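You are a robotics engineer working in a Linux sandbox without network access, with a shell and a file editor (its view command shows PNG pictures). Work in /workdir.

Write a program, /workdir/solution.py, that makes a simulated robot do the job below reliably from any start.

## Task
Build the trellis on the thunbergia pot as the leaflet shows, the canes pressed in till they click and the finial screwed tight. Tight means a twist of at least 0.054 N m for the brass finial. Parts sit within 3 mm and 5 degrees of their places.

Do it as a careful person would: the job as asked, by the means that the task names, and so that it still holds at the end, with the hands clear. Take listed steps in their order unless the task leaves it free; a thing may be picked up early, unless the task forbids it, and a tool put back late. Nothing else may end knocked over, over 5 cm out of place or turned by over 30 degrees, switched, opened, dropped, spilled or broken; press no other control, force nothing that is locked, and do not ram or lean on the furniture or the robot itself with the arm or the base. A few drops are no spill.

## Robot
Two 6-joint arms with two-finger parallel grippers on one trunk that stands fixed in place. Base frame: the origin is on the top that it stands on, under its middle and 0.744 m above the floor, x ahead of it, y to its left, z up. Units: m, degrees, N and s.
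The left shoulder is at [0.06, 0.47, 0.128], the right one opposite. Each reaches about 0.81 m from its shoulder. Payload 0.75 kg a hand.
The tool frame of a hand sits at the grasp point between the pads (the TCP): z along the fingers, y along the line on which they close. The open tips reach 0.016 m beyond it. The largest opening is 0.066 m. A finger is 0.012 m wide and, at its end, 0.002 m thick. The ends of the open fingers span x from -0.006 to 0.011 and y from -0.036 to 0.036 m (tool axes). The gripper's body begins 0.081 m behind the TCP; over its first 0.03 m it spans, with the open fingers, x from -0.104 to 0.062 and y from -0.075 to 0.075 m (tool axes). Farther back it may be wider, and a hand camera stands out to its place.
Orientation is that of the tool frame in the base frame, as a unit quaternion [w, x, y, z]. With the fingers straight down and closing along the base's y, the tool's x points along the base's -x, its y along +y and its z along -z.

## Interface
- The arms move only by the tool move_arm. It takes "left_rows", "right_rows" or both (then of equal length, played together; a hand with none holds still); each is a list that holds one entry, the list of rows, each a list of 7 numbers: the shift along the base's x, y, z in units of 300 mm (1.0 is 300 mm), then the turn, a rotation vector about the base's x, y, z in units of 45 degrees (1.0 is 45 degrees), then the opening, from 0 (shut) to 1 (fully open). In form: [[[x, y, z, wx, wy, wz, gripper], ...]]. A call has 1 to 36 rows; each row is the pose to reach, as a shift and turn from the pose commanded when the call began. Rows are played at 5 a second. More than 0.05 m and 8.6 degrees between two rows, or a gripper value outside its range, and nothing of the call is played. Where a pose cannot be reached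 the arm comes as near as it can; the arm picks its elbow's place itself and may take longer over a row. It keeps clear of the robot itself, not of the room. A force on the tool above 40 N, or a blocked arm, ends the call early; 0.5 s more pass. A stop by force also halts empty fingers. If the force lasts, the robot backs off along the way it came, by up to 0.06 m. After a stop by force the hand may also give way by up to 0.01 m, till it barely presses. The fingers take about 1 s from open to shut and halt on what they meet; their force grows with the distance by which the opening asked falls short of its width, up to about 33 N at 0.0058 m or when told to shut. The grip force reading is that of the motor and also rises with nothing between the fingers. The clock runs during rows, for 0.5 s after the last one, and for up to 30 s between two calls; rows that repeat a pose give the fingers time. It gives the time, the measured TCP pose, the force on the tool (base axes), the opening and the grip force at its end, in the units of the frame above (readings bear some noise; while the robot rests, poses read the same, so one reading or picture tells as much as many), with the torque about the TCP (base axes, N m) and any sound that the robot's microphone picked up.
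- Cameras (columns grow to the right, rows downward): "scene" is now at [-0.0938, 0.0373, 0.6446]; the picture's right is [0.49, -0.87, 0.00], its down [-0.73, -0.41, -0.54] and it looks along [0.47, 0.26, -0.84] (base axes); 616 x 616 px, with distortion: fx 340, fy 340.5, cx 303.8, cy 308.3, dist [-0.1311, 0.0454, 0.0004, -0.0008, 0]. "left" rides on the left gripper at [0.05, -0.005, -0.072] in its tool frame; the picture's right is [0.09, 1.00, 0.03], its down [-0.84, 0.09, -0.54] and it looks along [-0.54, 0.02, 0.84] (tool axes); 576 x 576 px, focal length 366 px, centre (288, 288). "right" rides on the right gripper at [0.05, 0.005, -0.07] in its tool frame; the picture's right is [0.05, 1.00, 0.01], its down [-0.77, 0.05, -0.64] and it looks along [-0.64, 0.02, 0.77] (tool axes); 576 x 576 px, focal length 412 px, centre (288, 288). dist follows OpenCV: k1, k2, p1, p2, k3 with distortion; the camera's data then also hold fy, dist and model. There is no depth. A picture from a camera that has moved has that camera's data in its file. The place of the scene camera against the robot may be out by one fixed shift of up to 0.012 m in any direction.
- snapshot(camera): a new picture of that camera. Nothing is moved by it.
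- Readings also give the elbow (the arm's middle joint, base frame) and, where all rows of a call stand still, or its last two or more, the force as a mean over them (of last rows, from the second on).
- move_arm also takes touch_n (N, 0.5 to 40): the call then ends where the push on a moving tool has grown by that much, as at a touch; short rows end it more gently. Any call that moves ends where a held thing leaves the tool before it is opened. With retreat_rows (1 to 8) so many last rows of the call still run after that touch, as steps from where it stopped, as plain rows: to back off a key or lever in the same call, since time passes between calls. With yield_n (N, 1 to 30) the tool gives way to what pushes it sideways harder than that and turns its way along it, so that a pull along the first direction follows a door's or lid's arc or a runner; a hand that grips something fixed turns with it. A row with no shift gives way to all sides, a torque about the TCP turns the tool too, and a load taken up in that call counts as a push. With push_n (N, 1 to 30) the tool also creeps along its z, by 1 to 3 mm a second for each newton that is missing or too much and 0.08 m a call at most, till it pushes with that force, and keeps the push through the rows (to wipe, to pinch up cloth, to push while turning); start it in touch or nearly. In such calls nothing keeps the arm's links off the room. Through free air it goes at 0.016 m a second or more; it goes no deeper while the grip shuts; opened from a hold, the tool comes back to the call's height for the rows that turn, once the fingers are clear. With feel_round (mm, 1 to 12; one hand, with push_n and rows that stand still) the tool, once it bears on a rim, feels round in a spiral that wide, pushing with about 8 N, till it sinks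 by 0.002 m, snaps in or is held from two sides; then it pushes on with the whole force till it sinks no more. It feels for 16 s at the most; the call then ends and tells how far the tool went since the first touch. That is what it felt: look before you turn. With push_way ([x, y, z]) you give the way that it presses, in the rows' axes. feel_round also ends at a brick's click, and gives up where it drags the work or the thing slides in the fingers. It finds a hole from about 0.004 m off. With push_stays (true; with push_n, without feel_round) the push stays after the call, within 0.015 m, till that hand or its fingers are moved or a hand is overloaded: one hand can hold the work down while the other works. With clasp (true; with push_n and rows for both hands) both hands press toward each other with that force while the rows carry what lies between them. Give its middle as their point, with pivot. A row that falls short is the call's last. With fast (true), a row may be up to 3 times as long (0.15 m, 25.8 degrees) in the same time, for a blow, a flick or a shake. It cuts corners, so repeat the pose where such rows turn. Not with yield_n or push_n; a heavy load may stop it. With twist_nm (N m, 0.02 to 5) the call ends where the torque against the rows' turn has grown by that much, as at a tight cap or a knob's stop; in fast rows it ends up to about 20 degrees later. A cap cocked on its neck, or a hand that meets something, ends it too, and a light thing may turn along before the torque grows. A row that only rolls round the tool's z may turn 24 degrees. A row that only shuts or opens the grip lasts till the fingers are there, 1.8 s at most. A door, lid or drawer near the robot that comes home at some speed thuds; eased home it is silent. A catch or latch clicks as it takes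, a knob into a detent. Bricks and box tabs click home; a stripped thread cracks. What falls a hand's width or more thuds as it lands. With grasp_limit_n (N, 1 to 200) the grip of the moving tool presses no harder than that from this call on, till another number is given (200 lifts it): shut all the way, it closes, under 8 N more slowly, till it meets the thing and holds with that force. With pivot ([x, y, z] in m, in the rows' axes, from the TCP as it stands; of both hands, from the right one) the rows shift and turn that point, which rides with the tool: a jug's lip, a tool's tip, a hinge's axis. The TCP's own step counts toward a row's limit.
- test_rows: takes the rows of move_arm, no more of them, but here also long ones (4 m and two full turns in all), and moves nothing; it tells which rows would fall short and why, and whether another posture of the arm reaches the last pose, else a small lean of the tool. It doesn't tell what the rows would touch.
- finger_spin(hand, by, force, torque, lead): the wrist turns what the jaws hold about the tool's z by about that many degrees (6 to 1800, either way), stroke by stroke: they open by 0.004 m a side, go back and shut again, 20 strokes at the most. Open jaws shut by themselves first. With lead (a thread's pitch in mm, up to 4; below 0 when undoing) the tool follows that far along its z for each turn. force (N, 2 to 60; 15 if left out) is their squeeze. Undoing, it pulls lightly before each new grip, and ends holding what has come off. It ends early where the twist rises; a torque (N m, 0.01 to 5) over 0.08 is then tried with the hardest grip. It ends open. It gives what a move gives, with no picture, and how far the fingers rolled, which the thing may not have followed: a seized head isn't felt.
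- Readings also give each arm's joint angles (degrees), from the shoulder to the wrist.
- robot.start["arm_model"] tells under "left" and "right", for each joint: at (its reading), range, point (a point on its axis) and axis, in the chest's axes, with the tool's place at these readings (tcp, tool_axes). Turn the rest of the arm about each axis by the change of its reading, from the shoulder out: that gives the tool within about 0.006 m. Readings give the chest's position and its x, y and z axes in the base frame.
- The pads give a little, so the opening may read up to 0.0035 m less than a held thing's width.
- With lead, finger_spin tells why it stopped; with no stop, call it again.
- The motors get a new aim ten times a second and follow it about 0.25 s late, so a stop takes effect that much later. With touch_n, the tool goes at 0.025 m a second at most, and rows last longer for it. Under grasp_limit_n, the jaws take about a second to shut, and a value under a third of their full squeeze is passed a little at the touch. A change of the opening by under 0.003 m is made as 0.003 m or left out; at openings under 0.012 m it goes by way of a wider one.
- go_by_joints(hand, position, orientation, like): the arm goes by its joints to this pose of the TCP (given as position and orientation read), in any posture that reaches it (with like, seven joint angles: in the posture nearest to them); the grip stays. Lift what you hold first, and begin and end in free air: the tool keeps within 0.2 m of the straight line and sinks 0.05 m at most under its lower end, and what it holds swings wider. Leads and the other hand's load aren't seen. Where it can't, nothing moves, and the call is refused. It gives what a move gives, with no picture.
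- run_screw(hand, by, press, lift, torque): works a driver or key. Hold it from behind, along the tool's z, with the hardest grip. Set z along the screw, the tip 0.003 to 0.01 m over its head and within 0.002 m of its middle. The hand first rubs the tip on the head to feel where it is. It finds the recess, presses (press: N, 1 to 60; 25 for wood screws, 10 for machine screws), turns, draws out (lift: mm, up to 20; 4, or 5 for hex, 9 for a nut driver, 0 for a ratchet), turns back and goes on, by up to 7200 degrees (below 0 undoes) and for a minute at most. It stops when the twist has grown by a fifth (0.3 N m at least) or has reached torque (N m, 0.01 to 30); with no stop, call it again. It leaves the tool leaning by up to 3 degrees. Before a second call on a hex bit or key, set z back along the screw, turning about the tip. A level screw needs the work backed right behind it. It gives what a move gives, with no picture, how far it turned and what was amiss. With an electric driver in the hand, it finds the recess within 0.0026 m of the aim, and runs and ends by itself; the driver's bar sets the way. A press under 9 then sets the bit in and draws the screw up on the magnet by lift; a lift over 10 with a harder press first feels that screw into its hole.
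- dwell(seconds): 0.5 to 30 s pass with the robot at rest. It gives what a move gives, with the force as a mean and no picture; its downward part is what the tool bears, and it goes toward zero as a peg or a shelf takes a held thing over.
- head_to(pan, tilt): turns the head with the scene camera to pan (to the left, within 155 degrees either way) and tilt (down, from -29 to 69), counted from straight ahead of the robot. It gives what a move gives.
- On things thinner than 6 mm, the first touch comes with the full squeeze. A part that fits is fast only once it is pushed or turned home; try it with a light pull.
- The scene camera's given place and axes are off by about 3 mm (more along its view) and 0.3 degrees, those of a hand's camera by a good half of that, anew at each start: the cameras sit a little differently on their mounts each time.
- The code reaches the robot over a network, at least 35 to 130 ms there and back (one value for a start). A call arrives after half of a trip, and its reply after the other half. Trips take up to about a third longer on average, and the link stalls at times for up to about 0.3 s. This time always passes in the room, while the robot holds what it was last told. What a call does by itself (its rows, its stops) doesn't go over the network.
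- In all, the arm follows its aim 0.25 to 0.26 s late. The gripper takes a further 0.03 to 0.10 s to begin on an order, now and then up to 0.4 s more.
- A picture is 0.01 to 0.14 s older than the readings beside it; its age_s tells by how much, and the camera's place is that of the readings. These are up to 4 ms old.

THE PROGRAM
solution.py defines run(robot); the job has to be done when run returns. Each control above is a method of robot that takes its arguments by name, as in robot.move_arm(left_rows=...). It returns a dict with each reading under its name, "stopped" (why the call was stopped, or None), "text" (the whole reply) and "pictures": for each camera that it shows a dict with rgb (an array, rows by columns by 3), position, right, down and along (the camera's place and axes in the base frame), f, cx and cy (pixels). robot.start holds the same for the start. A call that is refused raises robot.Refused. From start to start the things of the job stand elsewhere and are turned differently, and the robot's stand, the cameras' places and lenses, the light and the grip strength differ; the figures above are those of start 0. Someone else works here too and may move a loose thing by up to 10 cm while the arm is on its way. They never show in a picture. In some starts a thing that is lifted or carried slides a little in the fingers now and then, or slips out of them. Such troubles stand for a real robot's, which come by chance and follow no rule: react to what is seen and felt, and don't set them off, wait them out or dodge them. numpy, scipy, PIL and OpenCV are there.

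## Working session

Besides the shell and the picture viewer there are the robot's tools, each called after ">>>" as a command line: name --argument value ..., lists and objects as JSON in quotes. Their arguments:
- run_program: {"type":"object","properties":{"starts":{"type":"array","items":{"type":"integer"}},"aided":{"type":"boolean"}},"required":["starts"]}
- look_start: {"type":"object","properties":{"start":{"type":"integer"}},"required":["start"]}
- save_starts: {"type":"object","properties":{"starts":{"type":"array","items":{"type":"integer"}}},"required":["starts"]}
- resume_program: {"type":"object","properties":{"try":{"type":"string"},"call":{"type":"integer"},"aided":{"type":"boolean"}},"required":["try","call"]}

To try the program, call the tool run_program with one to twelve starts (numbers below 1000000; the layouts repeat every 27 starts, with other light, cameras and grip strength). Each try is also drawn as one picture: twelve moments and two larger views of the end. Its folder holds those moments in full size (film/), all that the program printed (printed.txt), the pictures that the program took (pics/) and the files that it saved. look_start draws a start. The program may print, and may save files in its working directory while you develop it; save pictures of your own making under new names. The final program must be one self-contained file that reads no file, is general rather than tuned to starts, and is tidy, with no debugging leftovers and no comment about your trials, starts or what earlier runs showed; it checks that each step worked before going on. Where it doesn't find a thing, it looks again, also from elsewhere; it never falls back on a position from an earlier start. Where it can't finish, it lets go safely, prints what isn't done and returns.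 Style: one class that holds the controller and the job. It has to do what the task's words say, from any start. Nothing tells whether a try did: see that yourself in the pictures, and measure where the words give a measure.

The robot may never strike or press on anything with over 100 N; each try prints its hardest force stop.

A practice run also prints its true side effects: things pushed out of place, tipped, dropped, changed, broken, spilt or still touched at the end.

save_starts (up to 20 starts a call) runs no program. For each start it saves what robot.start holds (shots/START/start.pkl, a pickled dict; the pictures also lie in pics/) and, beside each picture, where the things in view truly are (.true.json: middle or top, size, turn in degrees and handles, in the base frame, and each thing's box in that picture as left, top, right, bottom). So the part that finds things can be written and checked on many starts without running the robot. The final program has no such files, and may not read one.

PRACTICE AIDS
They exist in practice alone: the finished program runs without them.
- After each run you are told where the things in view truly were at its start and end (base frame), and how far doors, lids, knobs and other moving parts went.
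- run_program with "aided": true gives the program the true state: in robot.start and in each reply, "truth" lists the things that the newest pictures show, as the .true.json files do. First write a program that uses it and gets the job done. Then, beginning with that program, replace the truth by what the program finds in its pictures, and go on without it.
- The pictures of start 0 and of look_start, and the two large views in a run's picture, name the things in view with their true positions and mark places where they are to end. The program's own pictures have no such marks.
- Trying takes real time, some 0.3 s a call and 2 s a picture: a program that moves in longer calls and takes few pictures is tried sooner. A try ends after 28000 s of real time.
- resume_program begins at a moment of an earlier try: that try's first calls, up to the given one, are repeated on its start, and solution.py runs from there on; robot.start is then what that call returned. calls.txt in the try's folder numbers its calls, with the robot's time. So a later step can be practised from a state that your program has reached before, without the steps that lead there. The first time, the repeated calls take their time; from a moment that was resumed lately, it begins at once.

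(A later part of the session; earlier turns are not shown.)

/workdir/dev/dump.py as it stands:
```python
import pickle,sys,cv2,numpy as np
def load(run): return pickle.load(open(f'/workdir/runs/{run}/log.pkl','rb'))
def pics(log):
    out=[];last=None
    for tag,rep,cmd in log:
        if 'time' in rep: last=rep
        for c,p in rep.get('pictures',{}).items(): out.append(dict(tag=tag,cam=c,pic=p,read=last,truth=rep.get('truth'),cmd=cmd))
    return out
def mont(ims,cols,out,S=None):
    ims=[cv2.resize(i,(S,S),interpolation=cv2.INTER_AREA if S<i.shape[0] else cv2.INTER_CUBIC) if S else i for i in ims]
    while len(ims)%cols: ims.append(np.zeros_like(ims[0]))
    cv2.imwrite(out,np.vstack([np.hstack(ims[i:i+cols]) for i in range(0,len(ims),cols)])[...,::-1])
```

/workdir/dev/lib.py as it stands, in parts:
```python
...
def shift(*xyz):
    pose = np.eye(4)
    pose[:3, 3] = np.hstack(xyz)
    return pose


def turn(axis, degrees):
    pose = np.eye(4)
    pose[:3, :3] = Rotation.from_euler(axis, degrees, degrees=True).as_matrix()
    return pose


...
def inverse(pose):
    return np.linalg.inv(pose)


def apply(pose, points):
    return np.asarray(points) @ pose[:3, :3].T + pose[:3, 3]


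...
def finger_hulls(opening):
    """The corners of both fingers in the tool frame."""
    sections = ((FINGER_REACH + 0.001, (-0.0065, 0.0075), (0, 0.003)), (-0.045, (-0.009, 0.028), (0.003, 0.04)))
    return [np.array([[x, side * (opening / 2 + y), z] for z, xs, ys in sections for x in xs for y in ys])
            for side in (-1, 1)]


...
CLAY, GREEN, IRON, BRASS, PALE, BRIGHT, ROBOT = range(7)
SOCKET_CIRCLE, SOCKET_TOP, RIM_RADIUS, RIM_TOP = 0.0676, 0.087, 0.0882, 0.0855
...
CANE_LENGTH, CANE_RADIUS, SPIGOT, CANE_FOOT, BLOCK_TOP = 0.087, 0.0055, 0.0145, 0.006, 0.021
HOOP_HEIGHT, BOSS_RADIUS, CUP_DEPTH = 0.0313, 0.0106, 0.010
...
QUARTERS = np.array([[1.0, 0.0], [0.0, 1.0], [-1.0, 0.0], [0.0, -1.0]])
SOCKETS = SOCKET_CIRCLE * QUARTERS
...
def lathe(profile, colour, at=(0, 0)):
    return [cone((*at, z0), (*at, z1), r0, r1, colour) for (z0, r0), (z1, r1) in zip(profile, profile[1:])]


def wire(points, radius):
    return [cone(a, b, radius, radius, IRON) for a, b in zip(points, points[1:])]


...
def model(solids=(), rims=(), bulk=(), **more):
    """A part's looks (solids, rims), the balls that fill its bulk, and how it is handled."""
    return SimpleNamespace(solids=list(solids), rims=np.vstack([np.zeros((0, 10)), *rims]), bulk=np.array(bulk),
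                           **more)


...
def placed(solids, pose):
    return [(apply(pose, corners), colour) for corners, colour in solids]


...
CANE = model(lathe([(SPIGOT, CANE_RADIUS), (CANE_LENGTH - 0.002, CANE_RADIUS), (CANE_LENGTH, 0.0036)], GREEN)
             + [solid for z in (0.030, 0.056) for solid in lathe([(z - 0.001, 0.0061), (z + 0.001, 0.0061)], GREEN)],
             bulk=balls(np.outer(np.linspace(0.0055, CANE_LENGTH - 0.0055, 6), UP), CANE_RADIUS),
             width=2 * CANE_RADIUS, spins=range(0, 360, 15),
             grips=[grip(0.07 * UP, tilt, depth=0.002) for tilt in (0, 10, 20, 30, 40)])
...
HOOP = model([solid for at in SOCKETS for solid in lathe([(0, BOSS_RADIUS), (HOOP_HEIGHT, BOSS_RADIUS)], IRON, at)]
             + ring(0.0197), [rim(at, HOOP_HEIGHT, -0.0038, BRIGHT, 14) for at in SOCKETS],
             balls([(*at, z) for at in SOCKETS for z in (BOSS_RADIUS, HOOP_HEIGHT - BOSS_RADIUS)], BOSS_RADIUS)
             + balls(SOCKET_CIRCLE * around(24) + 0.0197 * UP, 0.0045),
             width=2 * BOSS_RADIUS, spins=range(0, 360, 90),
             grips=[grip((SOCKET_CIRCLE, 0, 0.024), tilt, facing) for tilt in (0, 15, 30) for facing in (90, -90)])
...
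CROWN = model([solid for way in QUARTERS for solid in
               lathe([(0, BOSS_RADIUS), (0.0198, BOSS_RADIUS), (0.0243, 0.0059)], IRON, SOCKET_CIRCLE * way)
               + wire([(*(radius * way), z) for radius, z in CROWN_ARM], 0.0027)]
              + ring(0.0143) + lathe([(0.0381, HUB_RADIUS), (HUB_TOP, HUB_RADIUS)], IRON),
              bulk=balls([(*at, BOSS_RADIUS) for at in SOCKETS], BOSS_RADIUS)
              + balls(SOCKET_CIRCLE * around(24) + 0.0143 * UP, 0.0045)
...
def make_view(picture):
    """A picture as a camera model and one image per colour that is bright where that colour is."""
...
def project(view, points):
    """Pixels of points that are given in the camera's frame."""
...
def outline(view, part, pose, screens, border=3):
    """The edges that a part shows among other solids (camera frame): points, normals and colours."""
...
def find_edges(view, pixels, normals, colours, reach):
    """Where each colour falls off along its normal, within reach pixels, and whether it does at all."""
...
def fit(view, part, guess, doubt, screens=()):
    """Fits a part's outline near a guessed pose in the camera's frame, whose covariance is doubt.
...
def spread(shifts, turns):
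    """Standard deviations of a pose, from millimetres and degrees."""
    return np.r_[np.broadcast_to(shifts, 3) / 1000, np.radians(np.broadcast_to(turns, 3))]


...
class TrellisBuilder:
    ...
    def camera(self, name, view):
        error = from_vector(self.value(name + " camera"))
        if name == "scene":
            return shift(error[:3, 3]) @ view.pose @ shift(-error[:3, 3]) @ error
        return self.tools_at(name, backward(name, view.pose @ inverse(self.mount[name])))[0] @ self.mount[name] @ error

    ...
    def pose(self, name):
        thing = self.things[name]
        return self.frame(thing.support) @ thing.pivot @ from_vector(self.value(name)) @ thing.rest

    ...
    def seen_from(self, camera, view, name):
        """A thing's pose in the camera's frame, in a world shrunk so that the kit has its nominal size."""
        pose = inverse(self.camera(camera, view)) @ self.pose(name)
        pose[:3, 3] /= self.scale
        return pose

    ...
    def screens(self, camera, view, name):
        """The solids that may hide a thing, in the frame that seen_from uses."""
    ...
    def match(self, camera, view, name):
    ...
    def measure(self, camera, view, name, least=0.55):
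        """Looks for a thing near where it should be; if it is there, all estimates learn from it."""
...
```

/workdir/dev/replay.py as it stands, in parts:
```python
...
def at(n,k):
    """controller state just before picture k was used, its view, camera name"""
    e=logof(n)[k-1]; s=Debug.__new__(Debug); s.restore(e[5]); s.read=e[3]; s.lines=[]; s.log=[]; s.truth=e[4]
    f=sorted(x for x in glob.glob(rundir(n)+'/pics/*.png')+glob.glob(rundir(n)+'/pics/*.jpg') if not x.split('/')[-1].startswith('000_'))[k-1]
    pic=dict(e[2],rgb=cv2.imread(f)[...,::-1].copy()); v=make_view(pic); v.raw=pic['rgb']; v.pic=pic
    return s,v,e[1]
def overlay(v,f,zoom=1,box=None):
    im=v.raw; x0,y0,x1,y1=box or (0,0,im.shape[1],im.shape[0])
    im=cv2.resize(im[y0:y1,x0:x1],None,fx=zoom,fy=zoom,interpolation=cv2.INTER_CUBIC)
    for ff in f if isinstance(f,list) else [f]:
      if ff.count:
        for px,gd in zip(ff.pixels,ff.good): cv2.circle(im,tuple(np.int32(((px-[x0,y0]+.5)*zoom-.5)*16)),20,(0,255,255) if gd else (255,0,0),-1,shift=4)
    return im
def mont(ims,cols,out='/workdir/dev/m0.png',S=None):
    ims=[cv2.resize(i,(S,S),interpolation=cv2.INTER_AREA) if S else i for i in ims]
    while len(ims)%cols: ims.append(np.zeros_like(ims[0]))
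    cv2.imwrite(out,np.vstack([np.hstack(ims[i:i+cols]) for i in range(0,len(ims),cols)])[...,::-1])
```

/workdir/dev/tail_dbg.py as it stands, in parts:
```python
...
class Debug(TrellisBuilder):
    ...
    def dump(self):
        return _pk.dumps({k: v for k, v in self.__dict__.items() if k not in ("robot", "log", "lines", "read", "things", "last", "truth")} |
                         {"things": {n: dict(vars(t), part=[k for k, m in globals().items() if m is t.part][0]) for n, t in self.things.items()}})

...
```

>>> resume_program --try "011_start0" --call 157 --aided true

```text
start 0: the program ran to its end; ended at 351 s after 54 calls; force stops 0; side effects: none; picture: runs/012_start0/film.png
truly, at the start (base frame, m): thunbergia pot middle [0.242, 0.285, 0.088], turned -156.0 degrees; trellis hoop middle [0.448, 0.457, 0.012], turned -132.0 degrees; trellis crown middle [0.608, 0.329, 0.028], turned 143.0 degrees; trellis cane middle [0.125, 0.148, 0.045], turned 84.0 degrees; trellis cane middle [0.16, 0.1, 0.045], turned -147.0 degrees; trellis cane middle [0.194, 0.052, 0.045], turned 93.0 degrees; trellis cane middle [0.229, 0.005, 0.045], turned 106.0 degrees; trellis cane middle [0.078, 0.113, 0.045], turned -50.0 degrees; trellis cane middle [0.112, 0.065, 0.045], turned -164.0 degrees; trellis cane middle [0.147, 0.018, 0.045], turned 132.0 degrees; trellis cane middle [0.181, -0.03, 0.045], turned 164.0 degrees; brass finial middle [0.075, 0.318, 0.008], turned 59.0 degrees; cane block middle [0.153, 0.059, 0.007], turned -144.0 degrees
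truly, at the end (base frame, m): thunbergia pot middle [0.241, 0.284, 0.088], turned -154.0 degrees; trellis hoop middle [0.241, 0.284, 0.157], turned -154.0 degrees; trellis crown middle [0.608, 0.329, 0.028], turned 143.0 degrees; trellis cane middle [0.125, 0.149, 0.045], turned 84.0 degrees; trellis cane middle [0.159, 0.101, 0.045], turned -147.0 degrees; trellis cane middle [0.263, 0.347, 0.11], turned 166.0 degrees; trellis cane middle [0.219, 0.221, 0.11], turned -6.0 degrees; trellis cane middle [0.077, 0.114, 0.045], turned -50.0 degrees; trellis cane middle [0.112, 0.066, 0.045], turned -164.0 degrees; trellis cane middle [0.178, 0.306, 0.11], turned -69.0 degrees; trellis cane middle [0.304, 0.262, 0.11], turned -9.0 degrees; brass finial middle [0.075, 0.318, 0.008], turned 59.0 degrees
```

```bash
cd /workdir/runs/012*; cut -c1-5,13- trace.txt
```

```text
 157 [-0.1  0.7 15.9  0.1  0.3 -0.1]
 158 [ 0.2  1.2 12.   0.2  0.1 -0.2] [1.5, -1.4, 1.3]
 159 [ 0.9  1.2  7.9  0.4  0.1 -0.2] [0.4, -1.1, 2.0]
 160 [ 0.5  0.5  4.   0.2  0.1 -0.1] [0.1, 0.1, 2.7]
 161 [ 0.4  0.5 -0.4  0.1  0.3 -0.1] [-0.1, 2.3, 1.5]
 162 [([0.242, 0.283, 0.16], -155.0, 2)]
 163   call move_arm {'push_n': 6, 'push_way': [0, 0, -1]} stopped: None |  F [-0.5, 1.9, 7.6] op 0.0213
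 163 False [ 0.4  0.6 -2.4  0.2  0.3 -0.2]
 164 [([0.242, 0.284, 0.158], -155.0, 1)]
 165   call move_arm {'push_n': 12, 'push_way': [0, 0, -1]} stopped: None |  F [-1.9, 4.0, 12.2] op 0.0213
 165 False [ 0.7  0.9 -2.7  0.2  0.2 -0.1]
 166 [([0.242, 0.283, 0.158], -154.0, 1)]
 169   v004 left pot ok share 0.90 n 63 surprise 1.0 moved [ 0.1 -0.1 -0.4 -0.  -0.1  0.1] | est-truth [ 3.1 -0.8 -1.2] lean 0.1/0
 169   v004 left hoop ok share 0.62 n 179 surprise 0.8 moved [-0.2 -0.6 -1.  -0.6 -0.8 -0.1] | est-truth [ 3.6 -1.3 -2.9] lean 0.8/0
 169 [ 0.5  0.4 -3.6 -0.3 -0.6 -0.2]
 173   settle True moves 1 miss [-0.1  0.6 -0.4] rot [-0.1 -0.1 -0. ]
 175   call move_arm {'push_n': 25, 'push_way': [0, 0, -1]} stopped: None |  F [-2.3, -2.7, 25.3] op 0.0
 177 boss 0 False
 178 [([0.241, 0.285, 0.157], -154.0, 0)]
 185   settle True moves 4 miss [0.8 0.8 0.8] [-0.8 -0.1 -0.2] [ 0.7 -0.6 -0.6] [0.1 0.2 0.2] rot [-0.1 -0.  -0.5]
 187   call move_arm {'push_n': 25, 'push_way': [0, 0, -1]} stopped: None |  F [-1.6, 2.0, 28.3] op 0.0
 189 boss 2 False
 190 [([0.241, 0.285, 0.157], -154.0, 0)]
 195   settle True moves 2 miss [-0.1  0.8 -0.6] [-0.3  0.3 -0.5] rot [0.1 0.  0.1]
 197   call move_arm {'push_n': 25, 'push_way': [0, 0, -1]} stopped: None |  F [7.1, -4.3, 27.4] op 0.0
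 199 boss 1 False
 200 [([0.242, 0.284, 0.157], -154.0, 0)]
 204   settle True moves 1 miss [ 0.2 -0.4 -0.1] rot [-0.  -0.2 -0.3]
 206   call move_arm {'push_n': 25, 'push_way': [0, 0, -1]} stopped: None |  F [-2.7, 2.2, 28.1] op 0.0
 208 boss 3 False
 209 [([0.241, 0.284, 0.157], -154.0, 0)]
 211   v017 scene pot ok share 0.92 n 175 surprise 0.2 moved [ 0.2 -0.1  0.2 -0.   0.  -0.1] | est-truth [ 3.1 -0.9 -1.2] lean 0.1/0
 211   v017 scene hoop ok share 0.85 n 246 surprise 0.7 moved [-0.3 -0.7  0.3  0.4  0.5  0.2] | est-truth [ 2.9 -0.9 -2.7] lean 0.1/0
 211 [ 0.2 -0.3 -3.4  0.1 -0.  -0.1]
 211 scale 0.9819 table -4.5
 211 left joints [-0.41 -0.21 -0.09  1.59 -1.42  0.37  0.66  1.67 -1.24] camera [-0.44  0.15  0.6  -0.16  0.04  0.03] slack [0.05 0.76 0.61 0.07 0.25 0.15]
 211 right joints [0. 0. 0. 0. 0. 0. 0. 0. 0.] camera [0. 0. 0. 0. 0. 0.] slack [0.15 0.9  0.45 0.1  0.2  0.15]
```

```bash
cd /workdir/dev; cat > t11.py <<'EOF'
from replay import *
import dump
def pose_of(rd,h):
    q=rd[h+'_orientation']; T=shift(rd[h+'_position']); T[:3,:3]=Rotation.from_quat([*q[1:],q[0]]).as_matrix(); return T
P=dump.pics(dump.load('005_start23')); T0=P[36]['truth']
def cases(name,idx,part):
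    out=[]
    for i in idx:
        p=P[i]; t=[t for t in T0 if t['name']==name][0]; v=make_view(p['pic']); v.raw=p['pic']['rgb']; h=p['cam']
        g=inverse(v.pose)@shift(t['centre'][0],t['centre'][1],t['foot_top_z'][0])@turn('z',t['yaw']+45)
        sc=placed([(c,ROBOT) for c in finger_hulls(p['read'][h+'_opening'])],inverse(v.pose)@pose_of(p['read'],h))
        f=fit(v,part,g,np.diag(spread(6,2)**2),sc); out.append((v,f.pose,sc))
    return out
H=cases('trellis hoop',range(7,14),HOOP); C=cases('trellis crown',range(0,7),CROWN)
for k in(33,34,35,37):
    s,v,c=at(11,k); H.append((v,s.match(c,v,'hoop').pose,s.screens(c,v,'hoop')))
pickle.dump((H,C),open('cases.pkl','wb'))
def score(cs,part): 
    fs=[fit(v,part,g,np.diag(spread(1.5,1)**2),sc) for v,g,sc in cs]; return np.array([f.share for f in fs]),fs
def mk(n,ph,R=1.0,r=0.0035,z=0.0197):
    a=2*np.pi*(np.arange(n+1)+ph)/n; return wire(np.c_[SOCKET_CIRCLE*R*np.cos(a),SOCKET_CIRCLE*R*np.sin(a),np.full(n+1,z)],r)
if __name__=='__main__':
  for n in(16,20,24,28,32,48):
    for ph in(0,.5):
        m=model(HOOP.solids[:4]+mk(n,ph),bulk=HOOP.bulk); sc,fs=score(H,m); print(n,ph,sc.mean().round(3),sc.round(2))
  mont([overlay(H[i][0],score([H[i]],HOOP)[1][0],2,(100,0,500,400)) for i in(1,2,7,8)],2)
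EOF
python3 t11.py
```

```text
16 0 0.585 [0.62 0.72 0.64 0.71 0.55 0.72 0.67 0.51 0.43 0.43 0.45]
16 0.5 0.571 [0.65 0.69 0.63 0.68 0.63 0.68 0.65 0.5  0.39 0.4  0.39]
20 0 0.726 [0.81 0.82 0.81 0.87 0.75 0.85 0.77 0.65 0.5  0.52 0.63]
20 0.5 0.71 [0.81 0.83 0.79 0.81 0.77 0.82 0.77 0.64 0.52 0.54 0.51]
24 0 0.801 [0.86 0.88 0.84 0.86 0.87 0.86 0.85 0.73 0.65 0.7  0.69]
24 0.5 0.789 [0.85 0.89 0.87 0.9  0.84 0.89 0.82 0.73 0.59 0.64 0.66]
28 0 0.781 [0.85 0.89 0.88 0.88 0.84 0.88 0.83 0.7  0.59 0.62 0.64]
28 0.5 0.892 [0.91 0.92 0.89 0.92 0.9  0.9  0.88 0.84 0.83 0.94 0.87]
32 0 0.892 [0.91 0.92 0.9  0.91 0.9  0.9  0.89 0.84 0.82 0.94 0.88]
32 0.5 0.811 [0.9  0.89 0.88 0.9  0.87 0.91 0.84 0.75 0.63 0.66 0.69]
48 0 0.869 [0.92 0.93 0.9  0.92 0.89 0.91 0.89 0.83 0.74 0.81 0.83]
48 0.5 0.877 [0.91 0.92 0.9  0.92 0.89 0.91 0.89 0.84 0.77 0.84 0.87]
```

View /workdir/dev/m0.png

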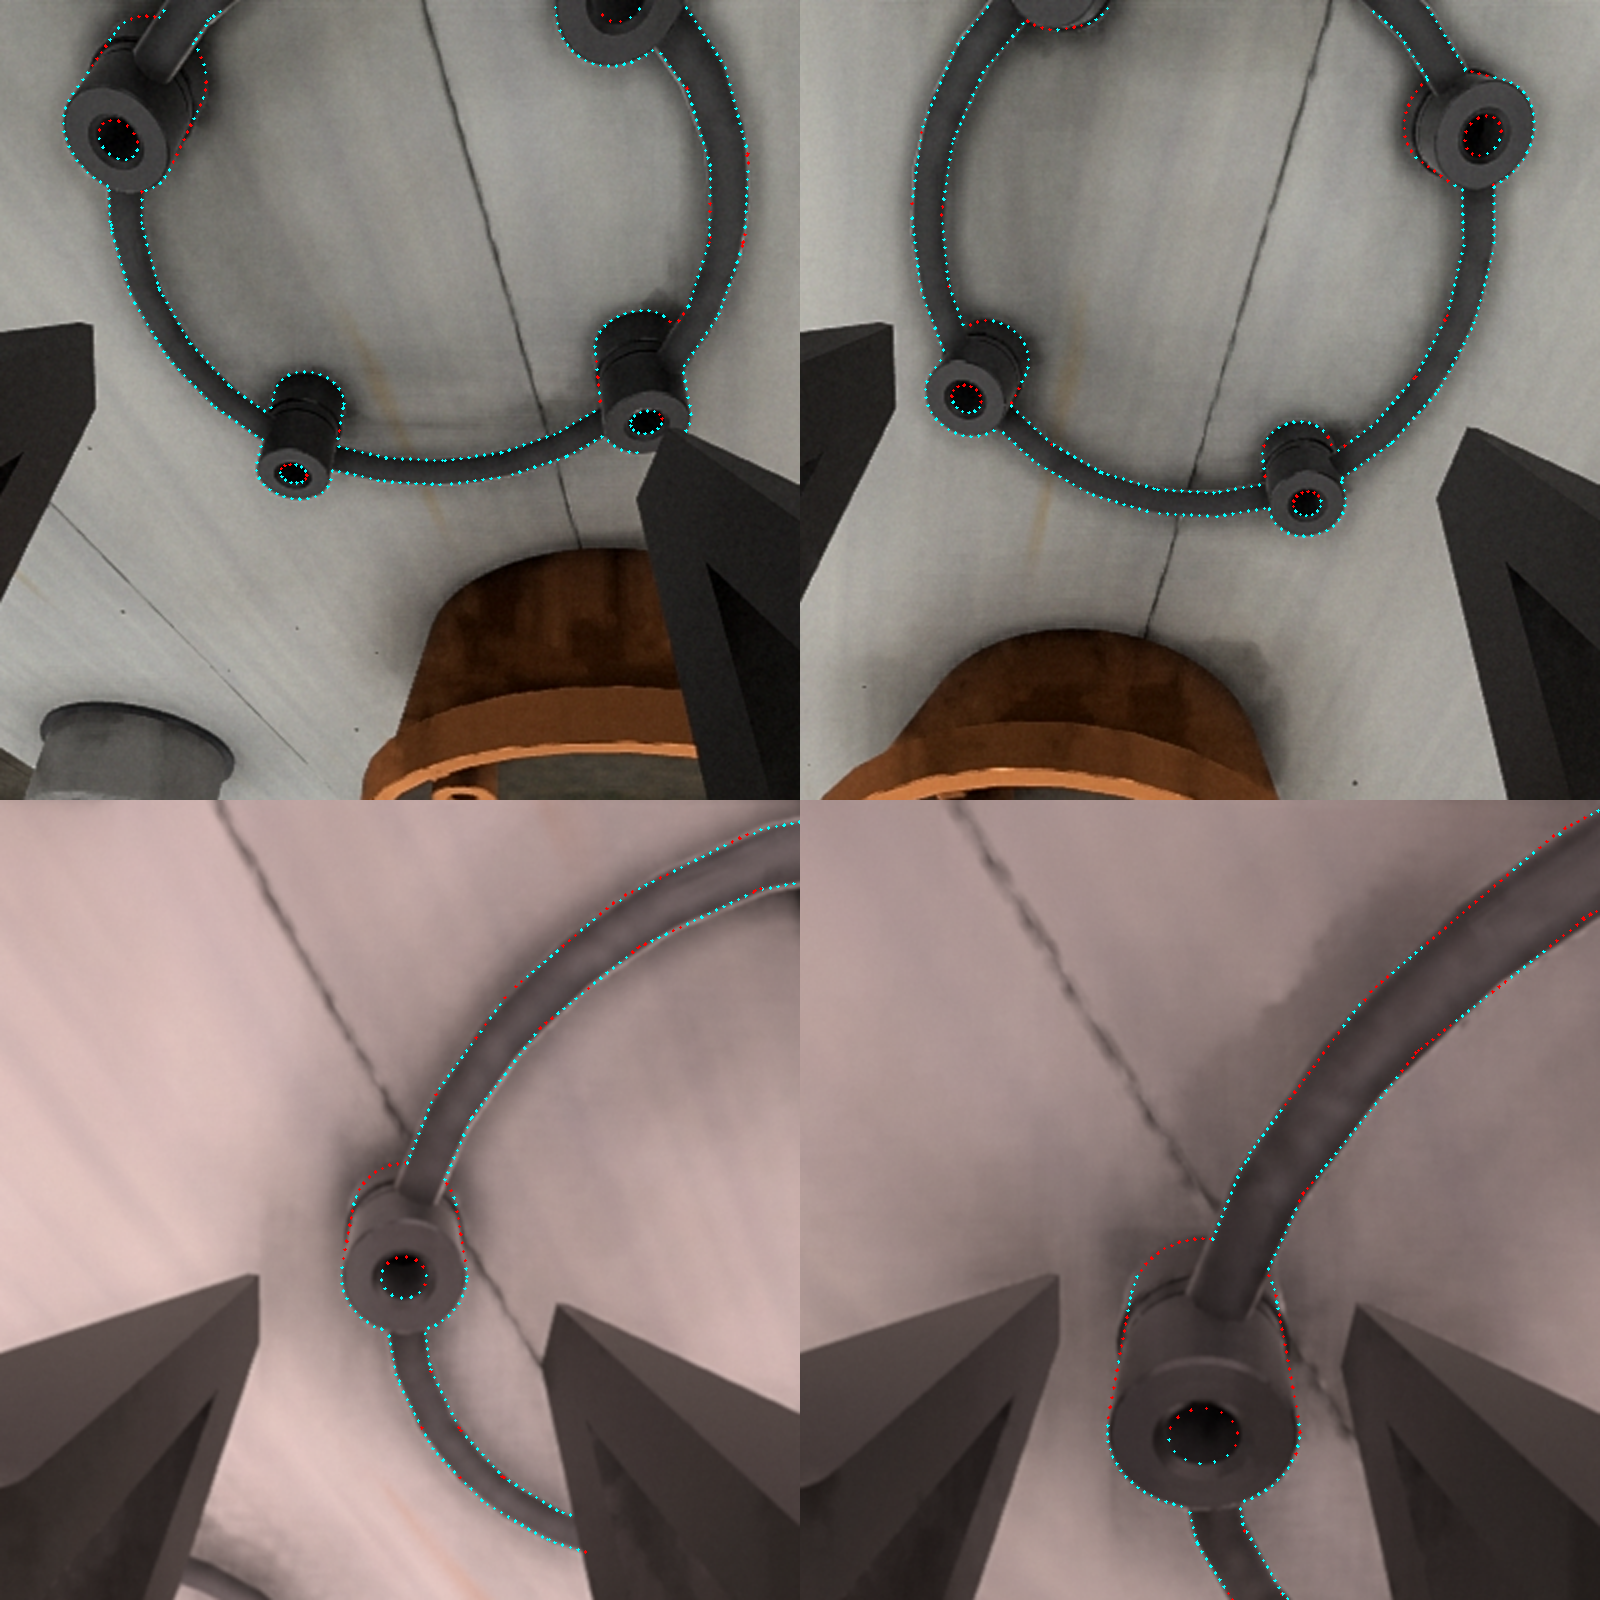

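```bash
cd /workdir/dev; cat > t12.py <<'EOF'
from replay import *
H,C=pickle.load(open('cases.pkl','rb'))
def sc1(v,g,sc,part):
    f=fit(v,part,g,np.diag(spread(0.4,.2)**2),sc)
    pts,nr,col=outline(v,part,f.pose,sc); px=project(v,apply(f.pose,pts)); goal,found=find_edges(v,px,nr,col,2)
    m=((px-goal)*nr).sum(1); m-=np.median(m[found]); return (np.exp(-m**2/(2*.45**2))*found).mean(),f
def mk(R,r,z,n=32,ph=0):
    a=2*np.pi*(np.arange(n+1)+ph)/n; return wire(np.c_[R*np.cos(a),R*np.sin(a),np.full(n+1,z)],r)
def hoop(p):
    R,r,z,br,cz,cr,z0,lr=np.array(p)/1e3
    return model([s for at in SOCKETS for s in lathe([(z0,lr),(cz,lr)],IRON,at)+lathe([(cz,br),(HOOP_HEIGHT,br)],IRON,at)+lathe([(cz-.001,cr),(cz+.001,cr)],IRON,at)]+mk(R,r,z),bulk=HOOP.bulk)
def crown(p):
    R,r,z,br,bh,ch,cr,ar,hr,h0,h1,r1,z1,r2,z2,r3,z3,z4=np.array(p)/1e3
    arm=((SOCKET_CIRCLE,.022),(r1,z1),(r2,z2),(r3,z3),(.008,z4))
    return model([s for w in QUARTERS for s in lathe([(0,br),(bh,br),(ch,cr)],IRON,SOCKET_CIRCLE*w)+wire([(*(a*w),b) for a,b in arm],ar)]+mk(R,r,z)+lathe([(h0,hr),(h1,hr)],IRON),bulk=CROWN.bulk)
for cs,mkm,p in ((H[::2]+H[7:8],hoop,[67.7,3.5,19.7,10.6,12,11.2,0,10.6]),(C[:5],crown,[67.7,3.5,14.3,10.6,19.8,24.3,5.9,2.7,11.9,38.1,54.3,61.1,35.5,45,43,25,46.1,46])):
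    p=np.array(p,float); cs=list(cs)
    def f(p): m=mkm(p); return np.mean([sc1(*c,m)[0] for c in cs])
    for st in(.6,.25):
        cs=[(v,sc1(v,g,sc,mkm(p))[1].pose,sc) for v,g,sc in cs]; b=f(p)
        for i in range(len(p)):
            for sg in(1,-1):
                moved=False
                while True:
                    q=p.copy(); q[i]+=sg*st*(.4 if p[i]<12 and p[i]>2.5 else 1); t=f(q)
                    if t>b+.0007: p,b,moved=q,t,True
                    else: break
                if moved: break
        print(p.round(2),round(b,3),flush=True)
EOF
time python3 t12.py
```

```text
[67.7   3.5  19.7  10.6  12.6  11.44  0.   10.84] 0.697
[67.7   3.6  19.7  10.6  12.6  11.44  0.   10.84] 0.702
[67.7   3.5  14.3  10.6  19.8  24.3   5.9   2.7  11.66 38.1  54.3  61.1  35.5  45.   43.   25.   46.1  46.  ] 0.657
[67.7   3.4  14.3  10.6  19.8  24.3   5.8   2.7  11.66 38.1  54.3  60.85 35.5  45.   43.   25.   46.1  46.  ] 0.662
real	0m28.413s
user	0m28.061s
sys	0m0.254s
```

```bash
cd /workdir/dev; cat > t13.py <<'EOF'
from replay import *
ims=[]
for run,k,n in((11,10,'cane 3'),(11,18,'cane 7'),(11,7,'cane 3'),(11,16,'cane 7'),(11,9,'cane 3'),(11,5,'cane 3')):
    s,v,c=at(run,k); f=s.match(c,v,n); u=project(v,apply(f.pose,[0,0,.015])).astype(int)
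    box=(u[0]-45,u[1]-35,u[0]+45,u[1]+55); ims.append(overlay(v,f,6,box))
mont(ims,3)
EOF
python3 t13.py
```

```text
(no output)
```

View /workdir/dev/m0.png

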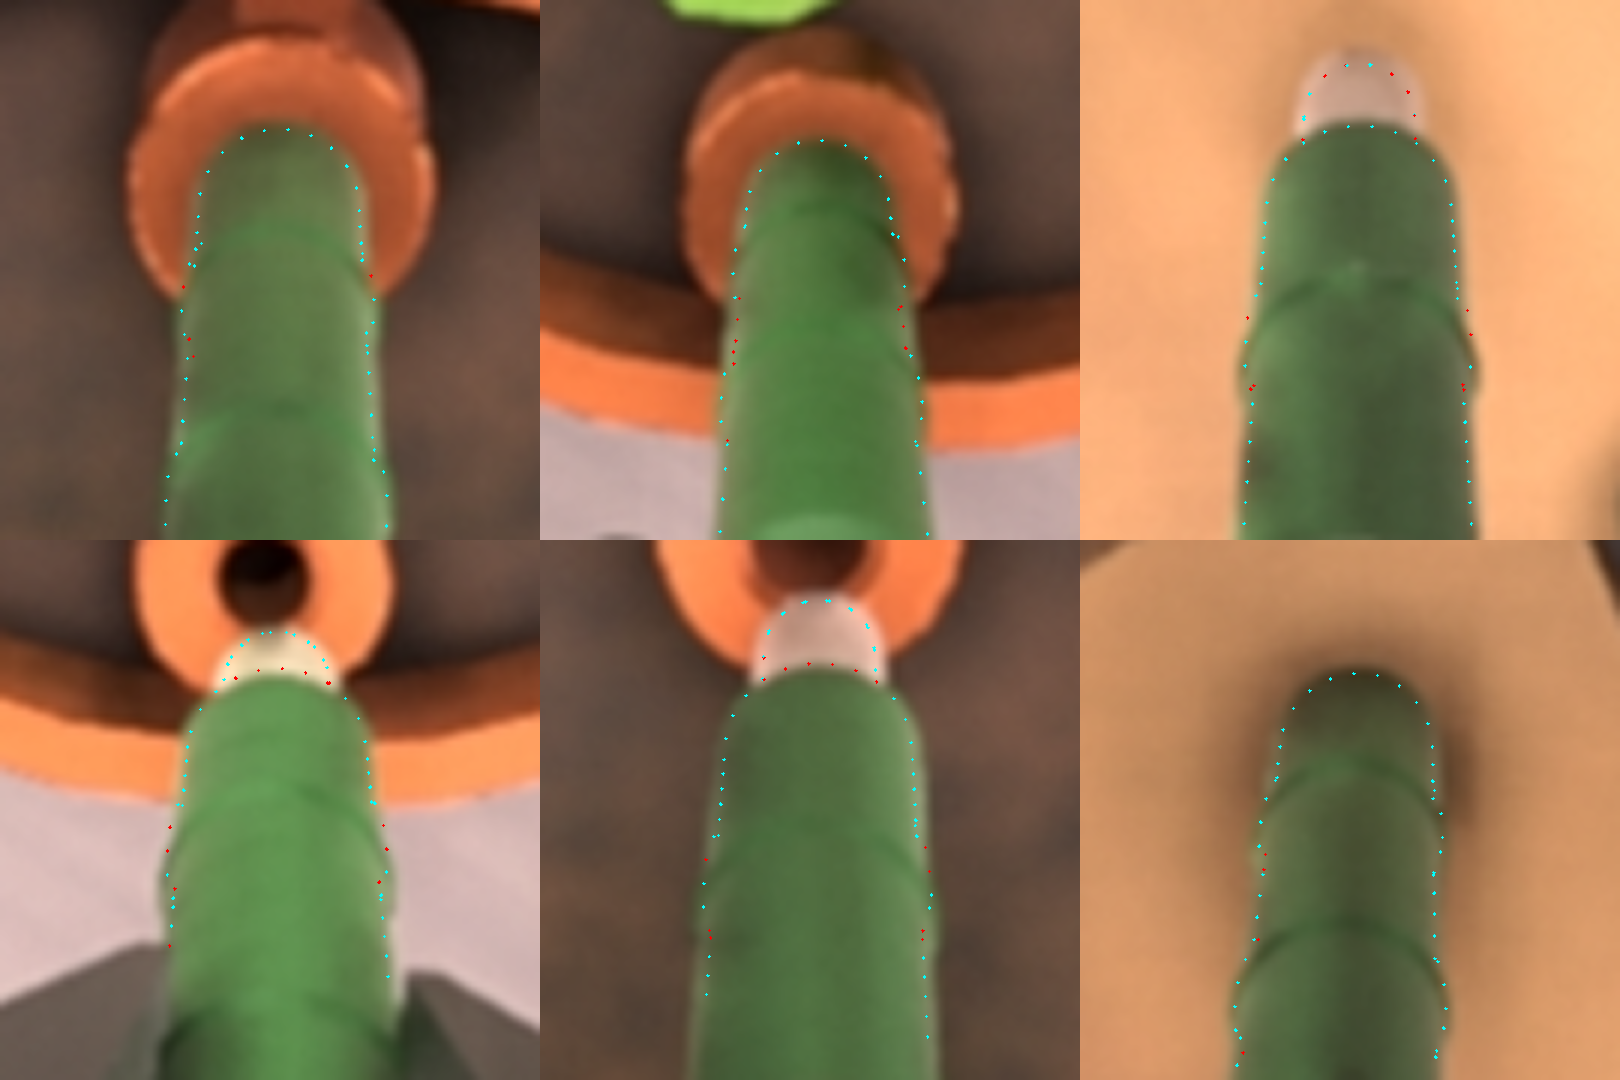

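```bash
cd /workdir/dev; cat > t14.py <<'EOF'
from replay import *
cs=[]
for run,k,n,free in [(11,k,n,0) for k,n in((5,'cane 3'),(6,'cane 3'),(13,'cane 7'),(21,'cane 2'),(22,'cane 2'),(27,'cane 6'),(10,'cane 3'),(18,'cane 7'),(26,'cane 2'),(32,'cane 6'))]+[(11,k,n,1) for k,n in((7,'cane 3'),(8,'cane 3'),(9,'cane 3'),(16,'cane 7'),(24,'cane 2'),(25,'cane 2'),(30,'cane 6'))]:
    s,v,c=at(run,k)
    if s.things[n].support=='pot': s.measure(c,v,'pot')
    g=s.seen_from(c,v,n)
    if not free:
        P=s.pose(n); U=shift(P[:3,3]); g=inverse(s.camera(c,v))@U; g[:3,3]/=s.scale
    cs.append((v,g,s.screens(c,v,n),free))
def mk(p,free):
    r,n1,n2,nr,nh,ch,cr,sr,sc,st,b=np.array(p)/1e3
    so=lathe([(b,r),(CANE_LENGTH-ch,r),(CANE_LENGTH,cr)],GREEN)+[x for z in(n1,n2) for x in lathe([(z-nh,nr),(z+nh,nr)],GREEN)]
    return model(so+(lathe([(0,st),(sc,sr),(b,sr)],PALE) if free else []),bulk=CANE.bulk)
def sc1(c,p):
    v,g,sc,free=c; part=mk(p,free)
    f=fit(v,part,g,np.diag((spread([1.5,1.5,.3],[1.5,1.5,.1]) if free else spread([3,3,.2],[.1,.1,.1]))**2),sc)
    pts,nr,col=outline(v,part,f.pose,sc); px=project(v,apply(f.pose,pts)); goal,found=find_edges(v,px,nr,col,2)
    m=((px-goal)*nr).sum(1); return (np.exp(-m**2/(2*.5**2))*found).mean()
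p=np.array([5.7,32,56,6.2,1,2,3.6,3.9,1.5,2.4,14.5]); steps=np.array([.1,1,1,.1,.4,.5,.3,.15,.6,.4,.7])
f=lambda p:np.mean([sc1(c,p) for c in cs]); b=f(p)
for k in(1,.5):
    for i in range(len(p)):
        for sg in(1,-1):
            moved=False
            while True:
                q=p.copy(); q[i]+=sg*k*steps[i]; t=f(q)
                if t>b+.001: p,b,moved=q,t,True
                else: break
            if moved: break
    print(p.round(2),round(b,3),np.round([sc1(c,p) for c in cs],2),flush=True)
EOF
time python3 t14.py
```

```text
[ 6.   35.   58.    6.3   1.    4.    2.7   4.35  0.3   2.4  15.2 ] 0.655 [0.71 0.52 0.67 0.74 0.45 0.65 0.61 0.65 0.72 0.7  0.56 0.59 0.73 0.65 0.72 0.72 0.76]
[ 6.   33.   58.    6.5   1.2   4.    2.7   4.28  0.6   2.4  15.2 ] 0.728 [0.77 0.52 0.75 0.74 0.5  0.73 0.82 0.65 0.83 0.82 0.6  0.73 0.81 0.63 0.8  0.84 0.84]
real	0m48.996s
user	0m49.011s
sys	0m0.246s
```

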